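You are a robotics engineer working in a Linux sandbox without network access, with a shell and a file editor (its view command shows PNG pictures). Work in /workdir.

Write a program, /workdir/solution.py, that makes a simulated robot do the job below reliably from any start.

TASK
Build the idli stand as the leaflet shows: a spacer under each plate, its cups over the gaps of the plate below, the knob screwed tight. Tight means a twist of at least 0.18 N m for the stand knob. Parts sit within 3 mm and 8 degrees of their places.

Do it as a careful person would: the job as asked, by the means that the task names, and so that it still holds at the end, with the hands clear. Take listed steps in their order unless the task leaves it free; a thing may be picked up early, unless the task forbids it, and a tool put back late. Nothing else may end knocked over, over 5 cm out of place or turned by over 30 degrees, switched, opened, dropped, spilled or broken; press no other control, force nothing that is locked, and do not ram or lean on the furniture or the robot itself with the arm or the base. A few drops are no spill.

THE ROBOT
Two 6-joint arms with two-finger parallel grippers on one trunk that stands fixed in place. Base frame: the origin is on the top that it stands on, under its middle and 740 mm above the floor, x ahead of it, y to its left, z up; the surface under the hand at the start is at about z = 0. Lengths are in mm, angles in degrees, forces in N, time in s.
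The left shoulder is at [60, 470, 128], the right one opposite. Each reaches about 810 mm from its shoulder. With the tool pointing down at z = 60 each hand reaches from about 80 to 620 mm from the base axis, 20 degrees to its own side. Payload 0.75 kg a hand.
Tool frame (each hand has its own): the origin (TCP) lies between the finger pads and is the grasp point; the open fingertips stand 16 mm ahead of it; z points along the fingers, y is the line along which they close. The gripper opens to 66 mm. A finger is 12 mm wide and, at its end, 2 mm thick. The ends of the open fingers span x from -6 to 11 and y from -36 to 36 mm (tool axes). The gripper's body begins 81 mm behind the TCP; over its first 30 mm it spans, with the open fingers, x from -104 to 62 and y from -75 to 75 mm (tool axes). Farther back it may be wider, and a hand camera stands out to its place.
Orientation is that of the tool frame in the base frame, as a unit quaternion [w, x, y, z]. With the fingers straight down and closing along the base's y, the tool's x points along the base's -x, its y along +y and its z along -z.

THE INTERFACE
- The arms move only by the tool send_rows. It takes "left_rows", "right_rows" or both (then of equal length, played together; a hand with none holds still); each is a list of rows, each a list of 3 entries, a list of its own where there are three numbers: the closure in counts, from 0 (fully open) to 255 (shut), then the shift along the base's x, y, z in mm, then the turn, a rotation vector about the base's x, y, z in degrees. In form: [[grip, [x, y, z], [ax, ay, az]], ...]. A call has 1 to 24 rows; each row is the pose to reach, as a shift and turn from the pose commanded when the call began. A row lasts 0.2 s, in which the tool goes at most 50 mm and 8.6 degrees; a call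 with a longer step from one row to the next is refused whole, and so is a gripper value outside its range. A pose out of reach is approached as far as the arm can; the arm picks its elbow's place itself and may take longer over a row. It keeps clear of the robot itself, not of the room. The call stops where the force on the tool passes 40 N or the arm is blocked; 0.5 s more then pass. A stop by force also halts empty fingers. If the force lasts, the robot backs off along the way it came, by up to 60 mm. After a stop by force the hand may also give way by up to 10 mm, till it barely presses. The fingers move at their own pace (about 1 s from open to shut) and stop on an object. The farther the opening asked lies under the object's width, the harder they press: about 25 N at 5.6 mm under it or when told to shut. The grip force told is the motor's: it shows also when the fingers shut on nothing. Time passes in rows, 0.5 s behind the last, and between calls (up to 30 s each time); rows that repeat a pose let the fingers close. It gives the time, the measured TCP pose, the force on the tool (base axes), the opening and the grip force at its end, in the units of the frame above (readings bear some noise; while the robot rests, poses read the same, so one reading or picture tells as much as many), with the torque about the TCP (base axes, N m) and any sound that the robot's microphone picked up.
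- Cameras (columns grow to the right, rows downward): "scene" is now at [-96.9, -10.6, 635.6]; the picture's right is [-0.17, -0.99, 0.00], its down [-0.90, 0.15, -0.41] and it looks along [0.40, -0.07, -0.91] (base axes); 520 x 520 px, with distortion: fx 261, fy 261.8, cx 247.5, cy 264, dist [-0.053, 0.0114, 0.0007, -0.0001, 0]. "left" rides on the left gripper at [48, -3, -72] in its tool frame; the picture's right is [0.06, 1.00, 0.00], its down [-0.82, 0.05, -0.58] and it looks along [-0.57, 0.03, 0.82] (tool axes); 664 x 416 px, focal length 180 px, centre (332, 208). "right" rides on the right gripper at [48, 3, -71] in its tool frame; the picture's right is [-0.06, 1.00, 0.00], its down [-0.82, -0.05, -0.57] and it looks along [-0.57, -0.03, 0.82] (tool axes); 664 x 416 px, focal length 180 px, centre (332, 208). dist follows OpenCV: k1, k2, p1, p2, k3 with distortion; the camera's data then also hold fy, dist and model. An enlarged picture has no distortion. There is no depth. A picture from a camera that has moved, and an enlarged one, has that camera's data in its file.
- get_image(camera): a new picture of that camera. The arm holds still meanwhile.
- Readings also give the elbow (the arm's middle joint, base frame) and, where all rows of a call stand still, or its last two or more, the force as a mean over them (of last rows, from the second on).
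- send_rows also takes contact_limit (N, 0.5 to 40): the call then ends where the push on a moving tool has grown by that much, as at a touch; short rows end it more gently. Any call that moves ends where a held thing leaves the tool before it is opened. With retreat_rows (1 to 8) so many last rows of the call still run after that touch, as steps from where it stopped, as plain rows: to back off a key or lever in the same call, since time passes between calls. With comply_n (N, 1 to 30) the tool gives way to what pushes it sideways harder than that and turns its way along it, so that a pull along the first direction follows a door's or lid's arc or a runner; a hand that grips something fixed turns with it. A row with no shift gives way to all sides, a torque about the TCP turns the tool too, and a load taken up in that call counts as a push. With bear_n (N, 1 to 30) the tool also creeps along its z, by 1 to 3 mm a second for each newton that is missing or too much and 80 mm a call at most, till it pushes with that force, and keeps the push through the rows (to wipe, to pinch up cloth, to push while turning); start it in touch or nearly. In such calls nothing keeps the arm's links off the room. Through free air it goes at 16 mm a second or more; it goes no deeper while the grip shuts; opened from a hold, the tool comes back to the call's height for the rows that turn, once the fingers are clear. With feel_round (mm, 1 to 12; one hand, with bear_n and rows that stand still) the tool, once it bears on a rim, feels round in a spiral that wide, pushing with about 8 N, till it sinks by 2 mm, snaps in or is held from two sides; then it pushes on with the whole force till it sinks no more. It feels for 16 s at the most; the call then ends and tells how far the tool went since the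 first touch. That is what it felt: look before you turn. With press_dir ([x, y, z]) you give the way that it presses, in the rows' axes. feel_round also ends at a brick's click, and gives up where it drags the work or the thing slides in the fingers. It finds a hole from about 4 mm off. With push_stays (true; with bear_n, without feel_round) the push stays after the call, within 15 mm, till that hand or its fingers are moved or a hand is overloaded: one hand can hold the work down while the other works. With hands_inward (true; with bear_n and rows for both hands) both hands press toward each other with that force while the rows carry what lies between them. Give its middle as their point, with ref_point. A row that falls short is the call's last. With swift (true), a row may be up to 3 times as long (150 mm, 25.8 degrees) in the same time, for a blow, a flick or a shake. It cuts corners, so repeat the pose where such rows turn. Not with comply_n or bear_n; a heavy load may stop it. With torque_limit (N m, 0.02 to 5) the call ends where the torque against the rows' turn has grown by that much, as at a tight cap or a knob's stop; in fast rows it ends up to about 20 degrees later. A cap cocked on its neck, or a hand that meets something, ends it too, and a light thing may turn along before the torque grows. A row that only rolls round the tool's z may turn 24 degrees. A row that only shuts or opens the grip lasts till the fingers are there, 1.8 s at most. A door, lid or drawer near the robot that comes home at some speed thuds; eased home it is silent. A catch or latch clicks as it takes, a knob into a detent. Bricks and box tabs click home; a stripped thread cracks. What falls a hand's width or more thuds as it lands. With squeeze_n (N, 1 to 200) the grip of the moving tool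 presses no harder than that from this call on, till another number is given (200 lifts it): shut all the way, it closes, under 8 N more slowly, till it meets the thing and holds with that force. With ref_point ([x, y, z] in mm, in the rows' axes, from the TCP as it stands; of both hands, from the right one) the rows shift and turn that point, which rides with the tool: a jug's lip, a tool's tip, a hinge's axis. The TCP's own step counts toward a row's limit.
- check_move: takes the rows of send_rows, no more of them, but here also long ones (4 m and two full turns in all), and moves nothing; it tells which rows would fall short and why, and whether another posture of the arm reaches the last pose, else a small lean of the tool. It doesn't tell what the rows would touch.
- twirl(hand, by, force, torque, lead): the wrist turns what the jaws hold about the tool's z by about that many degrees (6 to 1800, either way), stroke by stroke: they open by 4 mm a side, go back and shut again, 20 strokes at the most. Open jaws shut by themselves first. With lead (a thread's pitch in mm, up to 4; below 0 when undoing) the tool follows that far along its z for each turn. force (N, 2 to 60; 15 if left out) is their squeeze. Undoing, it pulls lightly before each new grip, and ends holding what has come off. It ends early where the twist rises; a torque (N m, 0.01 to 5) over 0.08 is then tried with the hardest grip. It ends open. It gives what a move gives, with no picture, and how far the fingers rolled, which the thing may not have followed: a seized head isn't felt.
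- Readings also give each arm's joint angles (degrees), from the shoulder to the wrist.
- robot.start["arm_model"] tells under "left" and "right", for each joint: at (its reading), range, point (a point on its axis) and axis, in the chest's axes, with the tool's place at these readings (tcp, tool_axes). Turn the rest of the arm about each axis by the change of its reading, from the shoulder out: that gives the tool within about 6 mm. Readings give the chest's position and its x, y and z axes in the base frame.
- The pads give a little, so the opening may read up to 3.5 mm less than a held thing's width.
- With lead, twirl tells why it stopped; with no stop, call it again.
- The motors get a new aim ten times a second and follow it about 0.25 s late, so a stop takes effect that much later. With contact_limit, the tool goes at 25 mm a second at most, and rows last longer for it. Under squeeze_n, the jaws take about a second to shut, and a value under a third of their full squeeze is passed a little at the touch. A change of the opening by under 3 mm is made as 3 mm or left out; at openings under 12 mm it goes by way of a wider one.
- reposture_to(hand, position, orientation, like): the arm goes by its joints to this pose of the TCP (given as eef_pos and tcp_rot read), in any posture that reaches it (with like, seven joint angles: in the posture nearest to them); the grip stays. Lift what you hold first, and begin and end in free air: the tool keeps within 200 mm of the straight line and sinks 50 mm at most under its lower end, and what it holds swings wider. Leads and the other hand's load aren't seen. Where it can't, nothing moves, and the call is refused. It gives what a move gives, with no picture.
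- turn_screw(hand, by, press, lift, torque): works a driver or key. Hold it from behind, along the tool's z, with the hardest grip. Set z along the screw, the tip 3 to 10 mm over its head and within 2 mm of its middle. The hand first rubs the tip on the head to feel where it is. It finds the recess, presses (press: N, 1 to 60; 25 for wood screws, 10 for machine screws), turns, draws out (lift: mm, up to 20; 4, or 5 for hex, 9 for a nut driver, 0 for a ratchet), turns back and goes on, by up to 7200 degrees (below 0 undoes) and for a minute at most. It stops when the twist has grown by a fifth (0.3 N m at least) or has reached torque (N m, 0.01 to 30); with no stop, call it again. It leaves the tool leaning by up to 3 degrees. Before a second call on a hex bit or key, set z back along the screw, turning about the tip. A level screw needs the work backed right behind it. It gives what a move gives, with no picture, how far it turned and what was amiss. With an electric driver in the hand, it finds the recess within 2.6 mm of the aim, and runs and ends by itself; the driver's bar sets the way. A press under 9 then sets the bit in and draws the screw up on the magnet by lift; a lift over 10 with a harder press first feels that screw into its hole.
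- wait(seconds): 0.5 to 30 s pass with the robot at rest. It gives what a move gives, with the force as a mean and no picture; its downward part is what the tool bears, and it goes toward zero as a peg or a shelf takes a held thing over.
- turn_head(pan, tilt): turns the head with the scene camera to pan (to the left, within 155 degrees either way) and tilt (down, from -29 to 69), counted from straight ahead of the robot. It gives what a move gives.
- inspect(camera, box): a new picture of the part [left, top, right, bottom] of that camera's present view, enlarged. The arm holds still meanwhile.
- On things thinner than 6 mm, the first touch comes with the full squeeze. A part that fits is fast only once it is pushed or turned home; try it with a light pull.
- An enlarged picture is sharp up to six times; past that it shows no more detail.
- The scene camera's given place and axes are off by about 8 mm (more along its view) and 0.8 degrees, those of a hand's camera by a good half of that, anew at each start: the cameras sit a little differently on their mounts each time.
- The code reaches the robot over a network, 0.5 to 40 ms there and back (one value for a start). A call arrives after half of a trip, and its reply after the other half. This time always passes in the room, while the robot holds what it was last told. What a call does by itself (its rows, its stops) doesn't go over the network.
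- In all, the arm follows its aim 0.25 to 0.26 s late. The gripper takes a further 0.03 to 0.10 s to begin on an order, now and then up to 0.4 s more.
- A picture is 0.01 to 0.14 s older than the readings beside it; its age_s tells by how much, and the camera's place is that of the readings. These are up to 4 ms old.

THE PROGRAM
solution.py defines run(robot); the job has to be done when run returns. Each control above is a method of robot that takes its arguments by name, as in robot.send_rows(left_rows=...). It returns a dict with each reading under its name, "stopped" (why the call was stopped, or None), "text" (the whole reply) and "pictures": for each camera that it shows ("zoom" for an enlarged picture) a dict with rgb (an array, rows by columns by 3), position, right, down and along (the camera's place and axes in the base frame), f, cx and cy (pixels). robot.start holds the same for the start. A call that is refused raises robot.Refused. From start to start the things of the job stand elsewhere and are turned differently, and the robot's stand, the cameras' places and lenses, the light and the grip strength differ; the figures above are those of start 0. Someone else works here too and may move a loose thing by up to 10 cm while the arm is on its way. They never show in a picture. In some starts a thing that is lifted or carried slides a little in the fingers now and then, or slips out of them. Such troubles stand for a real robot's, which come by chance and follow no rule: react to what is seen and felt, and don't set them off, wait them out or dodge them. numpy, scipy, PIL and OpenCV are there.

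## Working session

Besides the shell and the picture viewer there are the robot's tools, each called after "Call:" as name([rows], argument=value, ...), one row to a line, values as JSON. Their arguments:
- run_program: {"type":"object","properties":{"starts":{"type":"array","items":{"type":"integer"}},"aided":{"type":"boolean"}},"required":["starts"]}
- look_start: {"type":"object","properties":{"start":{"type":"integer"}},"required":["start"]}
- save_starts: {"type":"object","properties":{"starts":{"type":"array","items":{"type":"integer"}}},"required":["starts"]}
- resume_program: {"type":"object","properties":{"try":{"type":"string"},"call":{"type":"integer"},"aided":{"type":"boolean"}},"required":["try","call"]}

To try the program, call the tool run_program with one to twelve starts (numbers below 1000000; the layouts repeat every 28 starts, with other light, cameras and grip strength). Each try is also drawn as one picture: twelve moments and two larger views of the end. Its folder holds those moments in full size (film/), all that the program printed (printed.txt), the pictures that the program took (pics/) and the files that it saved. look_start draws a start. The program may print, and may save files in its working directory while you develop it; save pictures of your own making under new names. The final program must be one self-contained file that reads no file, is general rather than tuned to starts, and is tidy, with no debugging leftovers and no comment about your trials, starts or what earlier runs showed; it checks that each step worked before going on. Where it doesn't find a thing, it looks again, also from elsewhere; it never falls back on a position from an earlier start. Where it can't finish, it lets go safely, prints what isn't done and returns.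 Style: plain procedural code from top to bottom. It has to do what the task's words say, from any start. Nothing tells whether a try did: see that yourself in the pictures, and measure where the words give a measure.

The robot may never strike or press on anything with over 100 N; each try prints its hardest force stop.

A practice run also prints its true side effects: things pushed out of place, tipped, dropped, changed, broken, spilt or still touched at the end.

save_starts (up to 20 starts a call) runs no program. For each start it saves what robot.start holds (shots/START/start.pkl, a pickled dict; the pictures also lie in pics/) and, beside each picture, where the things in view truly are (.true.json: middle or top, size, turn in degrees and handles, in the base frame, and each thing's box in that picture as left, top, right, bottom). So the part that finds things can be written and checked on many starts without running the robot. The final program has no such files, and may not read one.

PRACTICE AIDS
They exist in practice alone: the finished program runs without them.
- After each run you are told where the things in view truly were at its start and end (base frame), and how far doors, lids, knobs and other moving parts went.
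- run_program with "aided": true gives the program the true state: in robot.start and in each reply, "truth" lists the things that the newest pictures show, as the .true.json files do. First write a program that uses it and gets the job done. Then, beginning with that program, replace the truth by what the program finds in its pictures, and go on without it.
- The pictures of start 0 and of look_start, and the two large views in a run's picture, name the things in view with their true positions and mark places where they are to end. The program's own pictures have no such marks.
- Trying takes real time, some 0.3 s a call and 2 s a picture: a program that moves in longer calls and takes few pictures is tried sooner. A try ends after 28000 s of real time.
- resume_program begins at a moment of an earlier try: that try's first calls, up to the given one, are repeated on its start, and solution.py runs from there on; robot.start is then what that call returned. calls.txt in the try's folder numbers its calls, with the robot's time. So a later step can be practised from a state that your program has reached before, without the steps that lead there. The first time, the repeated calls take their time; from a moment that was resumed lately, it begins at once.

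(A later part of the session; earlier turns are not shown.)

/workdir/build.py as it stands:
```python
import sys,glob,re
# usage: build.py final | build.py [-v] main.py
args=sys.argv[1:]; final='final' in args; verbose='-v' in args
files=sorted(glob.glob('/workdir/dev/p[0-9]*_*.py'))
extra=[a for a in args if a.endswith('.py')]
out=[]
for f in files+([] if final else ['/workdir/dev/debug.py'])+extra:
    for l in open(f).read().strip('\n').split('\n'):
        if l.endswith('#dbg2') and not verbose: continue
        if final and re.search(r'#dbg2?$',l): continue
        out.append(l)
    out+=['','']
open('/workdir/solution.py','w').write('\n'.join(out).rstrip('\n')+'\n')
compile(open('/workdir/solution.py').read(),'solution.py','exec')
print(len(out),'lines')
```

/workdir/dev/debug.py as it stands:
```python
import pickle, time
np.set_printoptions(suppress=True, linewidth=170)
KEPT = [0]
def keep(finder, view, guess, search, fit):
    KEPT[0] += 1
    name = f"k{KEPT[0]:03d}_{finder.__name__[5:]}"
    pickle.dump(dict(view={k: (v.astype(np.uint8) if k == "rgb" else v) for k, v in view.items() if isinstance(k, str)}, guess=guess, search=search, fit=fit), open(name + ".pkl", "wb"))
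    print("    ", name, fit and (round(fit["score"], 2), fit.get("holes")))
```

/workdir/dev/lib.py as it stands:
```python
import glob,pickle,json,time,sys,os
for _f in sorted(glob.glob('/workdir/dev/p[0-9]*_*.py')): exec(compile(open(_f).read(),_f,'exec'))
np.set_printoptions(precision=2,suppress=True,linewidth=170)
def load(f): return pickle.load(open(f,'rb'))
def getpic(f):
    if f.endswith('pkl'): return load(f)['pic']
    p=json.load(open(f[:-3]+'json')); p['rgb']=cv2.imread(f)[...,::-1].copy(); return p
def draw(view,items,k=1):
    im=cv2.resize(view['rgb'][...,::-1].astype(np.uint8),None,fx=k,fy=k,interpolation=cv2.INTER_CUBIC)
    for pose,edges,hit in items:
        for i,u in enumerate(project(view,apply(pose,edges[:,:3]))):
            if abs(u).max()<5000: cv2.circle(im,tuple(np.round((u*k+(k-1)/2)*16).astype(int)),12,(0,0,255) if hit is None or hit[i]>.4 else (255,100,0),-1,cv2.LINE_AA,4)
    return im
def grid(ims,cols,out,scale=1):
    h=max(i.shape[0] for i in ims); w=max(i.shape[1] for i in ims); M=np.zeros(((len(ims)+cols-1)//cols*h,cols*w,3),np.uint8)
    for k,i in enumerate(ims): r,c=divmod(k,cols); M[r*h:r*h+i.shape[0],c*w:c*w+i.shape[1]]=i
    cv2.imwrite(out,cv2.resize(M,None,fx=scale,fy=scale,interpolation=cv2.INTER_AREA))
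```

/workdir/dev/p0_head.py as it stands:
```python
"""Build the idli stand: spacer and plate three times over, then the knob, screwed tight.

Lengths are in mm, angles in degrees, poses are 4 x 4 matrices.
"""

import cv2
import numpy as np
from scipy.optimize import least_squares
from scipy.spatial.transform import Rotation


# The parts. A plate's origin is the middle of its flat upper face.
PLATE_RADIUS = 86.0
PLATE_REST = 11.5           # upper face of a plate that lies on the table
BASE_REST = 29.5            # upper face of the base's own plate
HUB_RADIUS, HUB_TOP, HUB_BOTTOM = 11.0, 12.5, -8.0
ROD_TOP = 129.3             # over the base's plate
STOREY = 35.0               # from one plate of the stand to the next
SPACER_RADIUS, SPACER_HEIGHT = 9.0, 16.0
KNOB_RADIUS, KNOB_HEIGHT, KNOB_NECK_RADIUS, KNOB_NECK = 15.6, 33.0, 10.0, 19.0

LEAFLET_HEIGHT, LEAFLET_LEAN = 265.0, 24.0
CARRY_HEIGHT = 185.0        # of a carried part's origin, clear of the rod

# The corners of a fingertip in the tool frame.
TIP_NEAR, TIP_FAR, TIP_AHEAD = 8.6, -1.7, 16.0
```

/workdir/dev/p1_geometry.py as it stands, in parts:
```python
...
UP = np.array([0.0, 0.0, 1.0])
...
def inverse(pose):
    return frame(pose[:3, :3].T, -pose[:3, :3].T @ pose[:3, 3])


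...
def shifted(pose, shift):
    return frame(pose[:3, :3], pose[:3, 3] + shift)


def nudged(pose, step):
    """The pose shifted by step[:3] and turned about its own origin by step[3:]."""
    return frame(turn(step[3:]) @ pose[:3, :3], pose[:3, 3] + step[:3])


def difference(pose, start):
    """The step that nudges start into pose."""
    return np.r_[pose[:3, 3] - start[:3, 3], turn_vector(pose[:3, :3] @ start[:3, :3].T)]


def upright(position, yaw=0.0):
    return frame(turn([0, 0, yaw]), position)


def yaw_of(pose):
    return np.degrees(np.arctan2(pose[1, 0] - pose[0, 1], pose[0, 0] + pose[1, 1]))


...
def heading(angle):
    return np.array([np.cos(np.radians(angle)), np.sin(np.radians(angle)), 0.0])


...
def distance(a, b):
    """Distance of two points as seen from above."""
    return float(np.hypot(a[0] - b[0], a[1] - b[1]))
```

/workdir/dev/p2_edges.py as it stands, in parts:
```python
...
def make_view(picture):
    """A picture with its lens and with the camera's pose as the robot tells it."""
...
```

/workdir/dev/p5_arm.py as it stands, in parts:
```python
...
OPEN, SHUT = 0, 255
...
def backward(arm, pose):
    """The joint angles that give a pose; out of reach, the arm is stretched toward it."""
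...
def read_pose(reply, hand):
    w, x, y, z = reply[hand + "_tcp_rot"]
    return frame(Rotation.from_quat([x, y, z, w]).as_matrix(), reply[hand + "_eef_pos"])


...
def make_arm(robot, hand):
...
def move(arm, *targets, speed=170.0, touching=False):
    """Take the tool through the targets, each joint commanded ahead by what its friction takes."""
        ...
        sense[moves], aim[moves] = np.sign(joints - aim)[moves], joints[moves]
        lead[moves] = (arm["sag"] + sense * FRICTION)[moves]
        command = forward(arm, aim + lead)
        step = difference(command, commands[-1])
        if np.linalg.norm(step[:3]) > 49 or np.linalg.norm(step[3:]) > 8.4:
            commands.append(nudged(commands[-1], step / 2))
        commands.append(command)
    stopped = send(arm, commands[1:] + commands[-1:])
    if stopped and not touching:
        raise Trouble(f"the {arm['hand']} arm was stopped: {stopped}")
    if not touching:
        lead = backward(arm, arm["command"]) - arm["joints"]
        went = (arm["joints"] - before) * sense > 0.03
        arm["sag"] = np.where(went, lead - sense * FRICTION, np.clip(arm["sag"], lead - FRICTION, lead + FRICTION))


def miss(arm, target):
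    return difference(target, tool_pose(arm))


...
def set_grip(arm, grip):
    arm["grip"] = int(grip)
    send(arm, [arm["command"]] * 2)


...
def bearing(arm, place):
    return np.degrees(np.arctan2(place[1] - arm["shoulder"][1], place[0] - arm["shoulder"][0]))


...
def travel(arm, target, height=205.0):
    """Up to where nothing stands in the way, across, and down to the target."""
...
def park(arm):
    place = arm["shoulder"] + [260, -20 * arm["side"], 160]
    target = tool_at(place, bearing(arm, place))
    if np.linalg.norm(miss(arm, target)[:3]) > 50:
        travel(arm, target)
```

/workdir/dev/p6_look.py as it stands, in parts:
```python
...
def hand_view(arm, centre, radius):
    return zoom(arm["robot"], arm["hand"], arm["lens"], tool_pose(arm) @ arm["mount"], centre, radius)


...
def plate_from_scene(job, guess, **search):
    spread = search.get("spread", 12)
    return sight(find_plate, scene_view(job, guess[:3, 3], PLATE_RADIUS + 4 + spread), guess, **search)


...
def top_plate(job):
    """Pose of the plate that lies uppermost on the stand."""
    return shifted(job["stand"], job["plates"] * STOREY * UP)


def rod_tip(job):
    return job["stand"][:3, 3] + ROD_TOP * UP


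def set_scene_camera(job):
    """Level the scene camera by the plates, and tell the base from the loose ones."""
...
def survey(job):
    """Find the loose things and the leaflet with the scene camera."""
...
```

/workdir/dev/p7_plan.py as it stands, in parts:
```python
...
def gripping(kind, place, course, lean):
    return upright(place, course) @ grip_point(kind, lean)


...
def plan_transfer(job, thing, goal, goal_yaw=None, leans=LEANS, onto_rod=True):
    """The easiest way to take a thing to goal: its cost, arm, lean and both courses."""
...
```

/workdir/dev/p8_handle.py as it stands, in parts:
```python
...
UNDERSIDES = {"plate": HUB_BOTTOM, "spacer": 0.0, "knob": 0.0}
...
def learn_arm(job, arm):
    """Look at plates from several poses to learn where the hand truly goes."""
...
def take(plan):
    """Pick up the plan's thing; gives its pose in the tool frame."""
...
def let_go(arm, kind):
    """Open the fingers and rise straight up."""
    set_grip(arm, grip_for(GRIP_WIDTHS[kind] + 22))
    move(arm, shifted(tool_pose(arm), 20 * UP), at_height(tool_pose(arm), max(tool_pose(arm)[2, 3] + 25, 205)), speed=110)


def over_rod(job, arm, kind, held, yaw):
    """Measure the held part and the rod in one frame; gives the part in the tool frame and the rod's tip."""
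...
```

View /workdir/runs/008_start1/film.png

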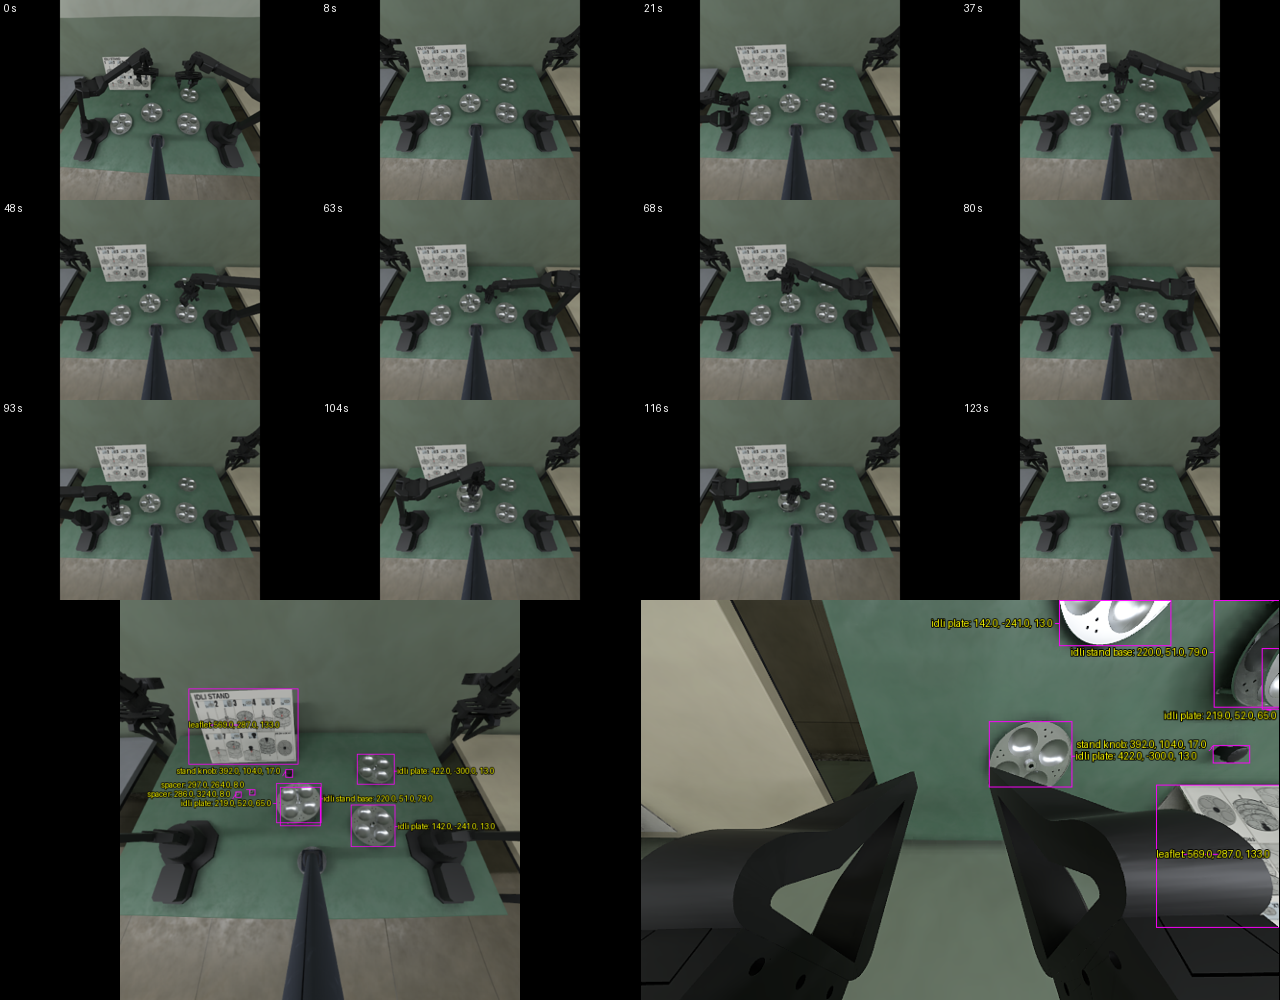

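```bash
cd /workdir; sed -i 's/^HUB_RADIUS, HUB_TOP, HUB_BOTTOM = .*/HUB_RADIUS, HUB_TOP, HUB_BOTTOM = 11.0, 14.3, -3.5/; s/^STOREY = 35.0 /STOREY = 33.7 /' dev/p0_head.py
python3 - <<'E'
s=open('/workdir/dev/p5_arm.py').read()
s=s.replace("""    if stopped and not touching:
""","""    LOG.append(dict(hand=arm["hand"], before=before, after=arm["joints"], aim=aim, sense=sense, sag=arm["sag"], cmd=[backward(arm, c) for c in commands], touching=touching))  #dbg
    if stopped and not touching:
""")
open('/workdir/dev/p5_arm.py','w').write(s)
E
echo 'LOG = []' >> dev/debug.py
cat > dev/x1.py <<'E'
def run(robot):
    job = {"robot": robot, "arms": [make_arm(robot, h) for h in ("left", "right")], "plates": 0, "spacers": 0, "things": []}
    for arm in job["arms"]: park(arm)
    set_scene_camera(job)
    survey(job)
    for arm in job["arms"]: learn_arm(job, arm)
    for kind in ("spacer", "plate"):
        thing = min((t for t in job["things"] if t["kind"] == kind), key=lambda t: distance(t["pose"][:3, 3], rod_tip(job)))
        yaw = yaw_of(job["stand"]) + 45 if kind == "plate" else None
        plan = plan_transfer(job, thing, rod_tip(job), yaw)
        arm = plan["arm"]
        print(kind, plan["arm"]["hand"], plan["lean"], plan["course"], plan["end course"])
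        held = take(plan)
        yaw = yaw_of(gripping(kind, [0, 0, 0], plan["end course"], plan["lean"]) @ held)
        for d, a in ((1.5, 0), (2.5, 180), (2.5, 90), (3.5, 270), (3.5, 0), (4.5, 180), (5.5, 90)):
            tip = rod_tip(job)
            tool_for = lambda gap, o=0: upright(tip + o + (gap - UNDERSIDES[kind]) * UP, yaw) @ inverse(held)
            if kind == "plate":
                travel(arm, tool_for(25, 130 * heading(bearing(arm, tip) + 180)))
                fit = plate_from_scene(job, top_plate(job)); job["stand"][:2, 3] = fit["place"][:2, 3]; tip = rod_tip(job)
            travel(arm, tool_for(25))
            held, tip = over_rod(job, arm, kind, held, yaw)
            o = d * heading(a + plan["end course"])
            for gap in (16, 10, 5):
                move(arm, tool_for(gap, o), speed=30)
            off = -miss(arm, tool_for(5))
            move(arm, tool_for(-9, o), speed=15, touching=True)
            print("TRY", kind, d, a, "before", off[:3].round(2), np.hypot(*off[:2]).round(2), "after", (-miss(arm, tool_for(-9)))[:3].round(2))
            hand_view(arm, tip, 30)
            move(arm, tool_for(12, o), speed=30, touching=True)
            if kind == "spacer":
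                fit = plate_from_scene(job, top_plate(job)); print("STAND", (fit["place"][:3, 3] - job["stand"][:3, 3]).round(2)); job["stand"][:2, 3] = fit["place"][:2, 3]
        travel(arm, shifted(gripping(kind, thing["pose"][:3, 3], plan["course"], plan["lean"]), 2 * UP))
        let_go(arm, kind); set_grip(arm, OPEN)
        park(arm)
    pickle.dump(LOG, open("log.pkl", "wb"))
E
python3 build.py dev/x1.py
```

```text
1183 lines
```

Call:
run_program(starts=[5])

```text
start 5: the program ran to its end; ended at 233 s after 226 calls; force stops 0; side effects: none; picture: runs/009_start5/film.png
truly, at the start (base frame, mm): idli stand base middle [264.0, 9.0, 79.0], turned -89.0 degrees; spacer middle [429.0, 193.0, 8.0], turned -126.0 degrees; idli plate middle [152.0, 252.0, 13.0], turned 132.0 degrees; spacer middle [467.0, 129.0, 8.0], turned 162.0 degrees; idli plate middle [179.0, -295.0, 13.0], turned 100.0 degrees; spacer middle [409.0, -6.0, 8.0], turned -125.0 degrees; idli plate middle [437.0, -294.0, 13.0], turned 108.0 degrees; stand knob middle [469.0, 5.0, 17.0], turned 141.0 degrees; leaflet middle [615.0, 205.0, 133.0], turned -89.0 degrees
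truly, at the end (base frame, mm): idli stand base middle [262.0, 5.0, 79.0], turned -89.0 degrees; spacer middle [429.0, 193.0, 8.0], turned -126.0 degrees; idli plate middle [152.0, 256.0, 13.0], turned 134.0 degrees; spacer middle [467.0, 129.0, 8.0], turned 162.0 degrees; idli plate middle [179.0, -295.0, 13.0], turned 100.0 degrees; spacer middle [407.0, -9.0, 8.0], turned -135.0 degrees; idli plate middle [437.0, -294.0, 13.0], turned 108.0 degrees; stand knob middle [469.0, 5.0, 17.0], turned 141.0 degrees; leaflet middle [615.0, 205.0, 133.0], turned -89.0 degrees
fore [-2.12 -4.1   2.64] 4.62 after [-0.64 -4.29 -0.55]
     k044_plate (0.77, 12)
STAND [-1.37 -4.02 -0.32]
     k045_spacer (0.67, None)
  held spacer 15.8 [ 0.03  0.   -0.04  0.02  0.03 -0.01]
     k046_plate (0.57, 9)
  rod [-0.47 -0.64 -0.78] 0.2 9 0.57
TRY spacer 5.5 90 before [-4.5   1.52 -0.55] 4.75 after [-3.61  3.14  9.01]
     k047_plate (0.77, 12)
STAND [ 0.29  0.04 -0.69]
plate left 0 -66.41442399457888 -62.483843117298456
     k048_plate (0.7, 11)
  saw plate [0.35 0.   0.34] 0.21
     k049_plate (0.56, 8)
  saw plate [0.05 0.14 0.31] 0.17
     k050_plate (0.39, 5)
  held plate 20.0 [-1.47  0.09 -0.64 -0.31 -0.58 -2.58]
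     k051_plate (0.6, 9)
     k052_plate (0.38, 5)
  held plate 20.0 [ 0.01  0.04  0.05  0.02  0.08 -0.09]
     k053_plate (0.48, 6)
  scene-arm [ 0.34  0.56 -0.82 -0.    0.64  0.13] 6 0.48
TRY plate 1.5 0 before [ 1.03 -0.45  0.24] 1.13 after [-0.16 -1.28  0.95]
     k054_plate (0.7, 11)
     k055_plate (0.39, 5)
  held plate 20.0 [ 0.14  0.06 -0.07  0.07 -0.09 -0.09]
     k056_plate (0.5, 7)
  scene-arm [-0.07  0.41 -0.5   0.15  0.43  0.02] 7 0.5
TRY plate 2.5 180 before [-0.37  2.3   0.62] 2.33 after [-0.78  2.    7.71]
     k057_plate (0.67, 11)
     k058_plate (0.38, 5)
  held plate 20.0 [ 0.07 -0.06  0.04 -0.04  0.13 -0.02]
     k059_plate (0.5, 7)
  scene-arm [ 0.02  0.47 -0.53 -0.02  0.5   0.09] 7 0.5
TRY plate 2.5 90 before [ 1.42  2.   -0.26] 2.45 after [ 1.13  1.17 -0.04]
     k060_plate (0.69, 11)
     k061_plate (0.39, 5)
  held plate 20.0 [ 0.12  0.    0.01 -0.01  0.01 -0.07]
     k062_plate (0.47, 6)
  scene-arm [-0.29  0.48 -0.63 -0.04  0.79  0.1 ] 6 0.47
TRY plate 3.5 270 before [-5.65 -2.04  0.54] 6.01 after [-5.17 -1.74  9.03]
     k063_plate (0.68, 11)
     k064_plate (0.39, 5)
  held plate 20.0 [ 0.12 -0.04  0.06 -0.    0.1  -0.02]
     k065_plate (0.51, 7)
  scene-arm [ 0.58  0.69 -1.06  0.15  0.56  0.1 ] 7 0.51
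TRY plate 3.5 0 before [ 2.05 -2.82  0.96] 3.49 after [ 0.43 -1.73  6.44]
     k066_plate (0.67, 11)
     k067_plate (0.38, 5)
  held plate 20.0 [ 0.11  0.03  0.02 -0.    0.06 -0.09]
     k068_plate (0.47, 6)
  scene-arm [ 0.6   0.43 -1.04  0.08  0.62  0.02] 6 0.47
TRY plate 4.5 180 before [-2.01  4.29 -0.69] 4.74 after [-2.71  4.29  8.4 ]
     k069_plate (0.7, 11)
     k070_plate (0.4, 5)
  held plate 20.0 [ 0.06 -0.04 -0.04 -0.01  0.02 -0.01]
     k071_plate (0.48, 6)
  scene-arm [-0.1   0.52 -0.86  0.02  0.7   0.11] 6 0.48
TRY plate 5.5 90 before [ 4.16  1.8  -0.04] 4.53 after [4.24 3.2  8.63]
```

```bash
cd /workdir; grep -E "TRY|STAND|held|rod|calib|scene-arm|saw|level" runs/009_start5/printed.txt
```

```text
level [([156.1, 250.6, 11.2], np.float64(0.08)), ([442.8, -294.5, 11.6], np.float64(0.04)), ([184.6, -296.3, 11.8], np.float64(0.03)), ([268.1, 8.6, 29.7], np.float64(0.11))]
  calib left [ 0.2  0.3 -0.2 -0.4  0.1  0.8  2.6 -1.2  0.1  0.   0.   0. ] [-0.03  0.01 -0.01 -0.01 -0.02  0.  ]
  calib left [ 0.4 -0.3  0.2 -0.5  0.2  1.   3.4 -3.5 -0.1 -0.   0.1  0. ] [ 0.01 -0.18 -0.14  0.06 -0.07 -0.02]
  calib left [ 0.4 -0.3  0.2 -0.6  0.1  0.9  3.5 -3.1  0.2 -0.1  0.1  0. ] [ 0.15 -0.09 -0.02 -0.01 -0.06 -0.06]
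  calib left [ 0.4 -0.3  0.2 -0.6  0.   1.   3.2 -2.5 -0.4 -0.1  0.2  0. ] [0.12 0.14 0.46 0.04 0.04 0.03]
  calib right [-0.5  0.5 -0.1 -0.4  0.8 -1.1  5.1 -0.5  0.2 -0.   0.  -0. ] [-0.05  0.   -0.02  0.   -0.03 -0.  ]
  calib right [ 0.4 -0.1  0.2 -0.4  1.  -0.3  9.6 -0.1  0.   0.   0.1 -0. ] [ 0.12  0.25 -0.1   0.1  -0.03 -0.01]
  calib right [ 0.3  0.  -0.  -0.3  0.9 -0.3  9.1 -1.2 -0.7  0.1  0.3 -0. ] [-0.22 -0.04 -0.09  0.11  0.03 -0.06]
  calib right [ 0.3  0.1 -0.1 -0.3  0.9 -0.4  8.9 -1.2 -0.9  0.1  0.3 -0. ] [ 0.01 -0.08 -0.03 -0.03  0.07 -0.05]
  saw spacer [ 0.23 -0.39  0.5 ] 0.44
  saw spacer [ 0.24 -0.15 -0.46] 0.31
  held spacer 16.4 [-0.83 -0.49 -1.33 -0.09 -0.14  0.02]
  held spacer 16.4 [-0.03 -0.1   0.04  0.31 -0.09 -0.08]
  rod [-0.22 -0.53 -0.35] 0.23 9 0.58
TRY spacer 1.5 0 before [-0.28  1.87  1.23] 1.89 after [1.01 0.58 1.14]
STAND [0.59 0.89 0.05]
  held spacer 16.4 [-0.2  -0.01  0.25  0.01 -0.19 -0.  ]
  rod [-0.1   0.01 -0.46] 0.12 10 0.63
TRY spacer 2.5 180 before [-0.78 -2.59  2.68] 2.71 after [-1.39 -2.79 -0.92]
STAND [-0.92 -1.95 -0.18]
  held spacer 16.4 [-0.01 -0.    0.01 -0.   -0.02 -0.  ]
  rod [-0.38 -0.51 -0.26] 0.08 10 0.65
TRY spacer 2.5 90 before [-2.96  1.56  0.16] 3.35 after [-2.58  2.89  8.59]
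STAND [ 0.31  0.09 -0.42]
  held spacer 16.0 [ 0.22  0.03 -0.1   0.07  0.82 -0.01]
  rod [-0.36 -0.73 -0.45] 0.22 10 0.64
TRY spacer 3.5 270 before [ 4.55 -1.59  0.44] 4.82 after [ 3.53 -0.57  8.69]
STAND [-0.02  0.01 -0.38]
  held spacer 16.0 [ 0.1   0.15 -0.01 -0.77  1.14  0.22]
  rod [-0.83 -0.14 -0.14] 0.18 9 0.59
TRY spacer 3.5 0 before [-0.41  2.81  0.87] 2.84 after [1.48 5.14 8.43]
STAND [-0.03  0.02 -0.33]
  held spacer 15.8 [ 0.09 -0.02 -0.05  0.04  0.47 -0.02]
  rod [-0.82 -0.59 -0.41] 0.28 9 0.59
TRY spacer 4.5 180 before [-2.12 -4.1   2.64] 4.62 after [-0.64 -4.29 -0.55]
STAND [-1.37 -4.02 -0.32]
  held spacer 15.8 [ 0.03  0.   -0.04  0.02  0.03 -0.01]
  rod [-0.47 -0.64 -0.78] 0.2 9 0.57
TRY spacer 5.5 90 before [-4.5   1.52 -0.55] 4.75 after [-3.61  3.14  9.01]
STAND [ 0.29  0.04 -0.69]
  saw plate [0.35 0.   0.34] 0.21
  saw plate [0.05 0.14 0.31] 0.17
  held plate 20.0 [-1.47  0.09 -0.64 -0.31 -0.58 -2.58]
  held plate 20.0 [ 0.01  0.04  0.05  0.02  0.08 -0.09]
  scene-arm [ 0.34  0.56 -0.82 -0.    0.64  0.13] 6 0.48
TRY plate 1.5 0 before [ 1.03 -0.45  0.24] 1.13 after [-0.16 -1.28  0.95]
  held plate 20.0 [ 0.14  0.06 -0.07  0.07 -0.09 -0.09]
  scene-arm [-0.07  0.41 -0.5   0.15  0.43  0.02] 7 0.5
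TRY plate 2.5 180 before [-0.37  2.3   0.62] 2.33 after [-0.78  2.    7.71]
  held plate 20.0 [ 0.07 -0.06  0.04 -0.04  0.13 -0.02]
  scene-arm [ 0.02  0.47 -0.53 -0.02  0.5   0.09] 7 0.5
TRY plate 2.5 90 before [ 1.42  2.   -0.26] 2.45 after [ 1.13  1.17 -0.04]
  held plate 20.0 [ 0.12  0.    0.01 -0.01  0.01 -0.07]
  scene-arm [-0.29  0.48 -0.63 -0.04  0.79  0.1 ] 6 0.47
TRY plate 3.5 270 before [-5.65 -2.04  0.54] 6.01 after [-5.17 -1.74  9.03]
  held plate 20.0 [ 0.12 -0.04  0.06 -0.    0.1  -0.02]
  scene-arm [ 0.58  0.69 -1.06  0.15  0.56  0.1 ] 7 0.51
TRY plate 3.5 0 before [ 2.05 -2.82  0.96] 3.49 after [ 0.43 -1.73  6.44]
  held plate 20.0 [ 0.11  0.03  0.02 -0.    0.06 -0.09]
  scene-arm [ 0.6   0.43 -1.04  0.08  0.62  0.02] 6 0.47
TRY plate 4.5 180 before [-2.01  4.29 -0.69] 4.74 after [-2.71  4.29  8.4 ]
  held plate 20.0 [ 0.06 -0.04 -0.04 -0.01  0.02 -0.01]
  scene-arm [-0.1   0.52 -0.86  0.02  0.7   0.11] 6 0.48
TRY plate 5.5 90 before [ 4.16  1.8  -0.04] 4.53 after [4.24 3.2  8.63]
```

```bash
cd /workdir; cat > /tmp/a.py <<'E'
exec(open('dev/lib.py').read())
L=load('runs/009_start5/log.pkl')
for i,l in enumerate(L):
    if l['hand']!='left' or i<14: continue
    if i>75: break
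    c=np.array(l['cmd']); dq=l['after']-l['before']; lead=c[-1]-l['after']
    print(i,'T' if l['touching'] else ' ',len(c)-1,' | '.join(f"{c[-1][j]-c[0][j]:6.2f} {dq[j]:6.2f} {lead[j]:5.2f}" for j in range(6)))
E
python3 /tmp/a.py
```

```text
62   15 -63.68 -63.41 -1.11 |   1.68  -0.45  1.80 |  36.53  36.85  0.60 |   0.35   0.46  1.14 | -35.86 -35.50 -1.74 |  -0.05  -0.16 -1.05
63   2   0.93   0.55 -0.73 |   6.80   6.43  2.17 |   4.48   4.73  0.35 |  -0.60  -1.10  1.64 | -11.80 -11.55 -1.99 |   0.74   1.30 -1.60
64   2  -0.72  -0.27 -1.18 |   2.99   2.76  2.40 |   1.40   1.71  0.04 |   1.02   0.92  1.75 |  -4.52  -4.69 -1.81 |  -1.73  -1.03 -2.31
65   1   0.68   0.02 -0.52 |   1.19   0.99  2.60 |   0.20   0.28 -0.04 |  -0.42  -0.02  1.35 |  -1.29  -1.42 -1.69 |  -0.10  -0.49 -1.92
66   4   0.00   0.23 -0.82 |  -4.91  -3.89  1.47 |  -3.16  -2.63 -0.65 |   0.00   0.11  1.42 |   6.30   6.33 -1.72 |   0.00  -0.20 -1.75
67   12   0.64   0.27 -0.44 |  16.98  17.69  0.76 | -48.51 -48.83 -0.32 |  -0.35   0.14  0.93 |  33.33  32.36 -0.74 |  -2.95  -4.07 -0.63
68   6   0.13   0.10 -0.41 |  27.81  28.03  0.54 | -44.58 -43.94 -0.97 |  -0.46  -0.48  0.95 |  16.12  15.41 -0.03 |   1.86   1.15  0.08
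69   1  -0.00  -0.06 -0.35 |  -1.46   0.08 -1.00 |   1.89   0.01  0.91 |   0.31   0.20  1.05 |  -1.18  -0.37 -0.83 |   0.15   0.23  0.00
70   2   0.00   0.04 -0.40 |  -0.62  -0.15 -1.47 |   2.64   2.88  0.67 |  -0.42  -0.32  0.95 |  -1.96  -2.10 -0.68 |  -0.67  -0.28 -0.39
71   1   0.00   0.00 -0.40 |  -0.69  -0.78 -1.39 |   1.11   1.21  0.57 |   0.42   0.34  1.04 |  -0.98  -0.90 -0.77 |   0.81   0.40  0.02
72 T 6   0.00   0.00 -0.40 |  -0.34  -0.36 -1.36 |   3.35   3.18  0.75 |  -0.44  -0.42  1.02 |  -3.09  -2.83 -1.03 |  -0.78  -0.32 -0.44
73 T 5   0.00   0.05 -0.45 |   1.99   0.37  0.26 |  -6.33  -5.31 -0.27 |   0.23  -0.10  1.35 |   4.84   4.31 -0.50 |   0.57   0.04  0.08
74   5  -0.51  -0.07 -0.88 | -30.84 -30.04 -0.54 |  43.20  42.27  0.66 |   0.03   0.13  1.25 | -12.88 -12.42 -0.96 |   0.07   0.74 -0.58
75   5   0.00  -0.17 -0.72 |  31.89  31.44 -0.10 | -45.83 -45.47  0.30 |   0.19   0.03  1.42 |  15.20  15.18 -0.94 |  -1.25  -1.20 -0.63
```

```bash
cd /workdir; cat > /tmp/a.py <<'E'
exec(open('dev/lib.py').read())
L=load('runs/009_start5/log.pkl')
for i,l in enumerate(L):
    if not (16<=i<=46 or 75<=i<=100): continue
    c=np.array(l['cmd']); dq=l['after']-l['before']; lead=c[-1]-l['after']
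    print(i,l['hand'][0],'T' if l['touching'] else ' ','%2d'%(len(c)-1),' | '.join(f"{c[-1][j]-c[0][j]:6.2f} {dq[j]:6.2f} {lead[j]:5.2f}" for j in (0,1,2,3,4)))
E
python3 /tmp/a.py
```

```text
16 r    4   0.00  -0.02  0.30 |  -2.77  -1.15 -1.09 |  -2.86  -2.18 -2.12 |   0.57   0.48  0.08 |   3.95   3.78  1.15
17 r   14  11.34  10.99  0.65 | -19.87 -19.56 -1.40 |   3.54   1.41  0.02 |   8.65   9.38 -0.65 |  13.68  14.95 -0.12
18 r    4   0.16   0.09  0.72 |  -0.07   0.08 -1.54 |   2.62   2.09  0.54 |  -0.63  -0.28 -1.00 |  -2.60  -2.14 -0.59
19 r    2   0.10   0.30  0.52 |  -0.19  -0.18 -1.55 |   1.69   1.94  0.29 |  -0.09  -0.49 -0.59 |  -1.61  -1.81 -0.39
20 r    1  -0.75  -0.16 -0.07 |  -0.00  -0.10 -1.46 |   0.68   0.63  0.34 |   0.66   0.60 -0.53 |  -0.75  -0.76 -0.37
21 r T  7   0.00  -0.14  0.06 |   1.35   0.06 -0.17 |   2.53   2.58  0.28 |  -0.44  -0.13 -0.85 |  -2.59  -2.51 -0.45
22 r T  5   0.49   0.03  0.51 |  -0.00  -0.02 -0.15 |  -4.76  -3.53 -0.94 |   0.01  -0.43 -0.41 |   4.17   3.56  0.16
23 r    1   0.02  -0.02  0.56 |  -0.00   0.04 -0.19 |  -2.73  -2.70 -0.96 |   0.24   0.67 -0.84 |   2.61   2.62  0.16
24 r    2   0.08   0.06  0.58 |  -1.66  -0.32 -1.54 |   3.21   1.93  0.32 |  -0.56  -0.50 -0.90 |  -1.81  -1.29 -0.36
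25 r    2   0.00  -0.04  0.62 |  -0.11  -0.48 -1.17 |   1.48   2.11 -0.31 |   0.46   0.17 -0.60 |  -1.42  -2.11  0.32
26 r    1   0.06   0.01  0.67 |   1.62   0.35  0.11 |   0.30  -0.17  0.15 |   0.00   0.08 -0.69 |  -0.27   0.26 -0.20
27 r T  7   0.05   0.14  0.57 |   0.17   0.10  0.18 |   2.93   3.21 -0.13 |  -0.22  -0.24 -0.66 |  -3.12  -3.27 -0.06
28 r T  5  -0.52  -0.08  0.13 |  -1.38  -0.15 -1.05 |  -4.73  -4.08 -0.78 |   0.23   0.44 -0.88 |   4.17   4.23 -0.12
29 r    1   0.00   0.03  0.10 |   1.39   0.07  0.27 |  -2.82  -2.29 -1.31 |  -0.24  -0.40 -0.71 |   2.66   2.07  0.47
30 r    2   0.84   0.23  0.70 |  -0.00   0.25  0.02 |   2.50   1.12  0.08 |   0.33   0.31 -0.68 |  -1.65  -0.97 -0.21
31 r    1   0.05   0.09  0.66 |  -1.26   0.04 -1.29 |   1.58   1.78 -0.12 |  -0.50  -0.39 -0.79 |  -1.59  -1.82  0.02
32 r    1  -0.61   0.07 -0.02 |  -0.31  -0.31 -1.28 |   0.73   0.73 -0.12 |   0.41   0.08 -0.46 |  -0.72  -0.80  0.10
33 r T  6  -0.11  -0.08 -0.05 |   1.36  -0.54  0.62 |   2.47   2.12  0.23 |   0.05   0.27 -0.68 |  -2.52  -2.79  0.37
34 r T  4   0.00  -0.02 -0.03 |  -0.13   0.55 -0.06 |  -4.74  -3.89 -0.62 |  -0.21  -0.38 -0.50 |   4.17   4.52  0.02
35 r    1  -0.37  -0.18 -0.22 |   0.25  -0.05  0.24 |  -2.92  -2.33 -1.21 |   0.32   0.05 -0.22 |   2.67   2.38  0.31
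36 r    4  -0.65  -0.82 -0.05 |  -1.85  -0.34 -1.28 |   4.17   3.12 -0.16 |   0.42   0.68 -0.49 |  -3.54  -3.20 -0.03
37 r    1   0.73   0.03  0.66 |  -0.27  -0.15 -1.41 |   1.23   0.98  0.08 |  -0.52   0.02 -1.03 |  -1.25  -1.00 -0.27
38 r    1   0.15   0.13  0.68 |  -0.10  -0.26 -1.25 |   1.16   1.38 -0.14 |  -0.28  -0.63 -0.68 |  -1.18  -1.56  0.11
39 r T  6   0.00   0.01  0.67 |   1.52  -0.42  0.70 |   2.21   1.90  0.17 |   0.58   0.38 -0.48 |  -2.21  -2.32  0.22
40 r T  4   0.00   0.16  0.51 |  -0.15   0.44  0.10 |  -4.68  -3.42 -1.10 |   0.00   0.03 -0.51 |   4.15   4.06  0.31
41 r    1   0.44   0.31  0.64 |   0.24   0.32  0.02 |  -2.94  -3.22 -0.81 |  -0.35  -0.00 -0.86 |   2.70   2.83  0.18
42 r    2   0.39   0.31  0.72 |  -1.49  -0.00 -1.47 |   3.62   2.42  0.38 |  -1.12  -0.85 -1.13 |  -3.63  -2.88 -0.57
43 r    1   0.08   0.08  0.72 |  -0.24  -0.25 -1.46 |   1.37   1.67  0.09 |  -0.28  -0.42 -0.98 |  -1.65  -1.99 -0.23
44 r    1   0.00   0.10  0.62 |   0.00  -0.39 -1.08 |   0.61   1.15 -0.45 |   0.40   0.34 -0.91 |  -0.60  -0.98  0.14
45 r T  6  -0.56   0.03  0.03 |   1.45   0.12  0.25 |   1.88   1.20  0.23 |  -0.45  -0.36 -1.00 |  -2.21  -2.12  0.05
46 r T  4   0.02  -0.05  0.11 |  -0.20   0.11 -0.06 |  -4.66  -3.33 -1.10 |   0.23   0.04 -0.82 |   4.14   3.90  0.29
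75 l    5   0.00  -0.17 -0.72 |  31.89  31.44 -0.10 | -45.83 -45.47  0.30 |   0.19   0.03  1.42 |  15.20  15.18 -0.94
76 l    2   0.53   0.02 -0.21 |  -3.06  -1.45 -1.71 |   5.00   4.05  1.24 |   0.26   0.51  1.16 |  -2.77  -2.52 -1.18
77 l    1   0.12   0.13 -0.22 |  -0.65  -0.95 -1.41 |   1.63   2.32  0.55 |  -0.52  -0.57  1.21 |  -1.37  -1.77 -0.78
78 l    1   0.00   0.04 -0.26 |   1.34   0.04 -0.11 |   0.60   0.59  0.56 |   0.57   0.39  1.38 |  -0.70  -0.78 -0.70
79 l T  6  -0.57  -0.03 -0.79 |  -1.53  -1.06 -0.59 |   3.34   3.12  0.78 |  -0.34  -0.07  1.11 |  -2.87  -2.96 -0.61
80 l T  4   0.00  -0.14 -0.65 |   1.88   0.86  0.44 |  -6.13  -4.75 -0.60 |  -0.00   0.08  1.03 |   4.74   4.37 -0.24
81 l    6   0.50   0.41 -0.56 | -29.68 -28.74 -0.50 |  41.21  40.09  0.52 |   0.04  -0.22  1.29 | -12.05 -11.65 -0.65
82 l    5  -0.78  -0.60 -0.74 |  31.75  31.29 -0.03 | -45.78 -45.40  0.14 |   0.37   0.31  1.34 |  15.41  15.46 -0.70
83 l    2   1.18   0.58 -0.13 |  -2.59  -1.13 -1.49 |   4.17   3.40  0.90 |  -0.48   0.05  0.82 |  -2.72  -2.53 -0.89
84 l    1   0.05   0.17 -0.25 |  -0.52  -0.07 -1.94 |   1.48   0.83  1.56 |  -0.26  -0.51  1.06 |  -1.32  -0.84 -1.37
85 l    1  -0.68  -0.26 -0.67 |  -0.66  -1.21 -1.39 |   1.97   2.96  0.57 |   0.51   0.49  1.08 |  -1.59  -2.24 -0.71
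86 l T  6   0.70   0.17 -0.15 |   1.36   0.07 -0.10 |   2.40   2.53  0.43 |  -0.48  -0.61  1.21 |  -2.33  -2.33 -0.71
87 l T  5   0.00   0.12 -0.27 |   0.73   0.32  0.31 |  -6.21  -5.30 -0.48 |   0.23   0.24  1.21 |   4.78   4.44 -0.37
88 l    6  -0.87  -0.27 -0.87 | -30.30 -29.34 -0.65 |  42.20  40.92  0.80 |  -0.01   0.16  1.04 | -12.42 -11.60 -1.19
89 l    5   0.00  -0.18 -0.69 |  31.38  30.27  0.46 | -44.96 -43.35 -0.80 |  -0.00   0.09  0.95 |  14.60  13.56 -0.15
90 l    1  -0.39  -0.47 -0.62 |  -1.60   0.02 -1.16 |   2.33   0.90  0.63 |  -0.30  -0.30  0.95 |  -1.24  -0.70 -0.68
91 l    1   0.81   0.66 -0.47 |  -0.67  -0.19 -1.64 |   2.14   1.85  0.91 |   0.43  -0.03  1.42 |  -1.67  -1.42 -0.93
92 l    1  -0.97  -0.75 -0.69 |  -0.69  -0.70 -1.63 |   1.60   1.50  1.00 |   0.21   0.36  1.27 |  -1.36  -1.11 -1.19
93 l T  6   0.87   0.18 -0.01 |  -0.37  -1.54 -0.46 |   3.47   3.69  0.78 |  -0.41  -0.30  1.16 |  -3.22  -3.49 -0.92
94 l T  4   0.01   0.23 -0.23 |   1.91   1.30  0.15 |  -6.20  -5.20 -0.22 |   0.23   0.27  1.13 |   4.78   4.51 -0.66
95 l    6   0.33   0.63 -0.53 | -30.37 -29.68 -0.53 |  42.26  41.39  0.65 |  -0.22  -0.16  1.07 | -12.41 -12.10 -0.97
96 l    5  -0.92  -0.68 -0.77 |  31.89  30.88  0.48 | -45.74 -44.43 -0.66 |   0.30   0.01  1.36 |  15.34  14.54 -0.17
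97 l    1   0.82   0.20 -0.15 |   0.46   0.88  0.06 |  -0.00  -0.58 -0.07 |   0.00   0.35  1.00 |  -0.81  -0.20 -0.78
98 l    1   0.06   0.20 -0.29 |  -2.00  -0.26 -1.68 |   2.69   1.69  0.92 |  -0.32  -0.51  1.20 |  -1.78  -1.51 -1.05
99 l    1  -0.70  -0.11 -0.88 |  -0.73  -0.96 -1.45 |   1.98   2.20  0.71 |   0.46   0.27  1.40 |  -1.40  -1.61 -0.84
100 l T  6   0.00  -0.11 -0.78 |  -0.23  -0.95 -0.73 |   3.28   3.26  0.73 |  -0.31  -0.03  1.12 |  -2.81  -2.47 -1.18
```

```bash
cd /workdir; cat > /tmp/a.py <<'E'
exec(open('dev/lib.py').read())
np.set_printoptions(precision=3)
class R: pass
for s,h in ((0,'left'),(0,'right'),(2,'left'),(8,'right')):
    r=R(); r.start=load(f'shots/{s}/start.pkl'); arm=make_arm(r,h)
    A=[];B=[];C=[]
    for f in sorted(glob.glob(f'runs/006_start{s}/{h}_[0-9]*.pkl')):
        d=load(f); told=make_view(d['pic'])['told']; rd=read_pose(d['r'],h); j=np.array(d['r'][h+'_joint angles'])
        q=backward(arm,rd); A.append(inverse(rd)@told); B.append((j,q,told))
    m=A[0]; D=np.array([difference(a,m) for a in A]); m=nudged(m,D.mean(0))
    print(s,h,len(A),'mount scatter',D.std(0))
    sg=-1 if h=='left' else 1
    E1=np.array([[sg*j[0],j[1],j[3],j[4],j[5],j[6]] for j,q,t in B]); Q=np.array([q for j,q,t in B]); Q2=np.array([backward(arm,t@inverse(m)) for j,q,t in B])
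    for k in range(6):
        sgn=np.sign(np.corrcoef(E1[:,k],Q[:,k])[0,1]); print('   j',k,sgn,'pose-joint',(Q[:,k]-sgn*E1[:,k]).mean().round(3),(Q[:,k]-sgn*E1[:,k]).std().round(3),'cam-joint',(Q2[:,k]-sgn*E1[:,k]).mean().round(3),(Q2[:,k]-sgn*E1[:,k]).std().round(3))
    print(d['pic']['position'],d['pic']['right'])
E
python3 /tmp/a.py
```

```text
0 left 31 mount scatter [0.241 0.159 0.191 0.05  0.035 0.052]
   j 0 1.0 pose-joint 0.018 0.037 cam-joint 0.014 0.029
   j 1 1.0 pose-joint 11.24 0.137 cam-joint 11.211 0.077
   j 2 1.0 pose-joint -11.299 0.268 cam-joint -11.247 0.103
   j 3 -1.0 pose-joint -0.025 0.081 cam-joint -0.024 0.046
   j 4 1.0 pose-joint 0.025 0.149 cam-joint -0.003 0.071
   j 5 -1.0 pose-joint -0.034 0.098 cam-joint -0.036 0.046
[213.7  25.8 266.1] [ 0.992 -0.121 -0.046]
0 right 44 mount scatter [0.25  0.238 0.184 0.055 0.047 0.049]
   j 0 1.0 pose-joint -0.025 0.059 cam-joint -0.009 0.052
   j 1 1.0 pose-joint 11.191 0.042 cam-joint 11.179 0.067
   j 2 1.0 pose-joint -11.242 0.061 cam-joint -11.233 0.072
   j 3 1.0 pose-joint 0.01 0.062 cam-joint 0.012 0.061
   j 4 1.0 pose-joint 0.014 0.073 cam-joint 0.016 0.068
   j 5 1.0 pose-joint 0.024 0.086 cam-joint 0.031 0.072
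[ 184.  -121.9  312.4] [-0.918  0.397  0.005]
2 left 31 mount scatter [0.35  0.148 0.213 0.05  0.044 0.063]
   j 0 1.0 pose-joint 0.039 0.033 cam-joint 0.023 0.04
   j 1 1.0 pose-joint 11.221 0.123 cam-joint 11.259 0.294
   j 2 1.0 pose-joint -11.284 0.245 cam-joint -11.375 0.586
   j 3 -1.0 pose-joint -0.014 0.062 cam-joint -0.018 0.061
   j 4 1.0 pose-joint 0.021 0.134 cam-joint 0.076 0.278
   j 5 -1.0 pose-joint -0.007 0.086 cam-joint -0.022 0.08
[304.9  54.8 261.6] [ 0.998  0.059 -0.041]
8 right 44 mount scatter [0.369 0.268 0.187 0.048 0.054 0.06 ]
   j 0 1.0 pose-joint -0.002 0.051 cam-joint 0.009 0.061
   j 1 1.0 pose-joint 11.157 0.048 cam-joint 11.181 0.068
   j 2 1.0 pose-joint -11.217 0.066 cam-joint -11.233 0.088
   j 3 1.0 pose-joint 0.011 0.057 cam-joint 0.014 0.063
   j 4 1.0 pose-joint 0.011 0.074 cam-joint 0.006 0.059
   j 5 1.0 pose-joint 0.034 0.081 cam-joint 0.041 0.081
[171.6 -49.5 309.5] [-0.949  0.314  0.013]
```

```bash
cd /workdir; ls runs/005_start0/*.pkl; cat > /tmp/a.py <<'E'
exec(open('dev/lib.py').read())
ims=[]
for n in ('jz','kz'):
    p=getpic(f'runs/005_start0/{n}.pkl'); print(p['f'],p['cx'],p['cy'],p['position'],p['along'])
    im=p['rgb'][...,::-1].astype(float); ims.append((255*(im/255)**0.55).astype(np.uint8))
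grid(ims,2,'/tmp/g.png',1.4)
E
python3 /tmp/a.py
```

```text
runs/005_start0/a.pkl
runs/005_start0/az.pkl
runs/005_start0/b.pkl
runs/005_start0/bz.pkl
runs/005_start0/c.pkl
runs/005_start0/cz.pkl
runs/005_start0/d.pkl
runs/005_start0/dz.pkl
runs/005_start0/e.pkl
runs/005_start0/ez.pkl
runs/005_start0/f.pkl
runs/005_start0/fz.pkl
runs/005_start0/g.pkl
runs/005_start0/gz.pkl
runs/005_start0/h.pkl
runs/005_start0/hz.pkl
runs/005_start0/i.pkl
runs/005_start0/iz.pkl
runs/005_start0/j.pkl
runs/005_start0/jz.pkl
runs/005_start0/k.pkl
runs/005_start0/kz.pkl
runs/005_start0/l.pkl
932.9 352.8 405.1 [282.4 122.9 114.1] [ 0.53 -0.74 -0.42]
932.9 311.2 415.5 [281.1 118.5  68.4] [ 0.56 -0.81 -0.17]
```

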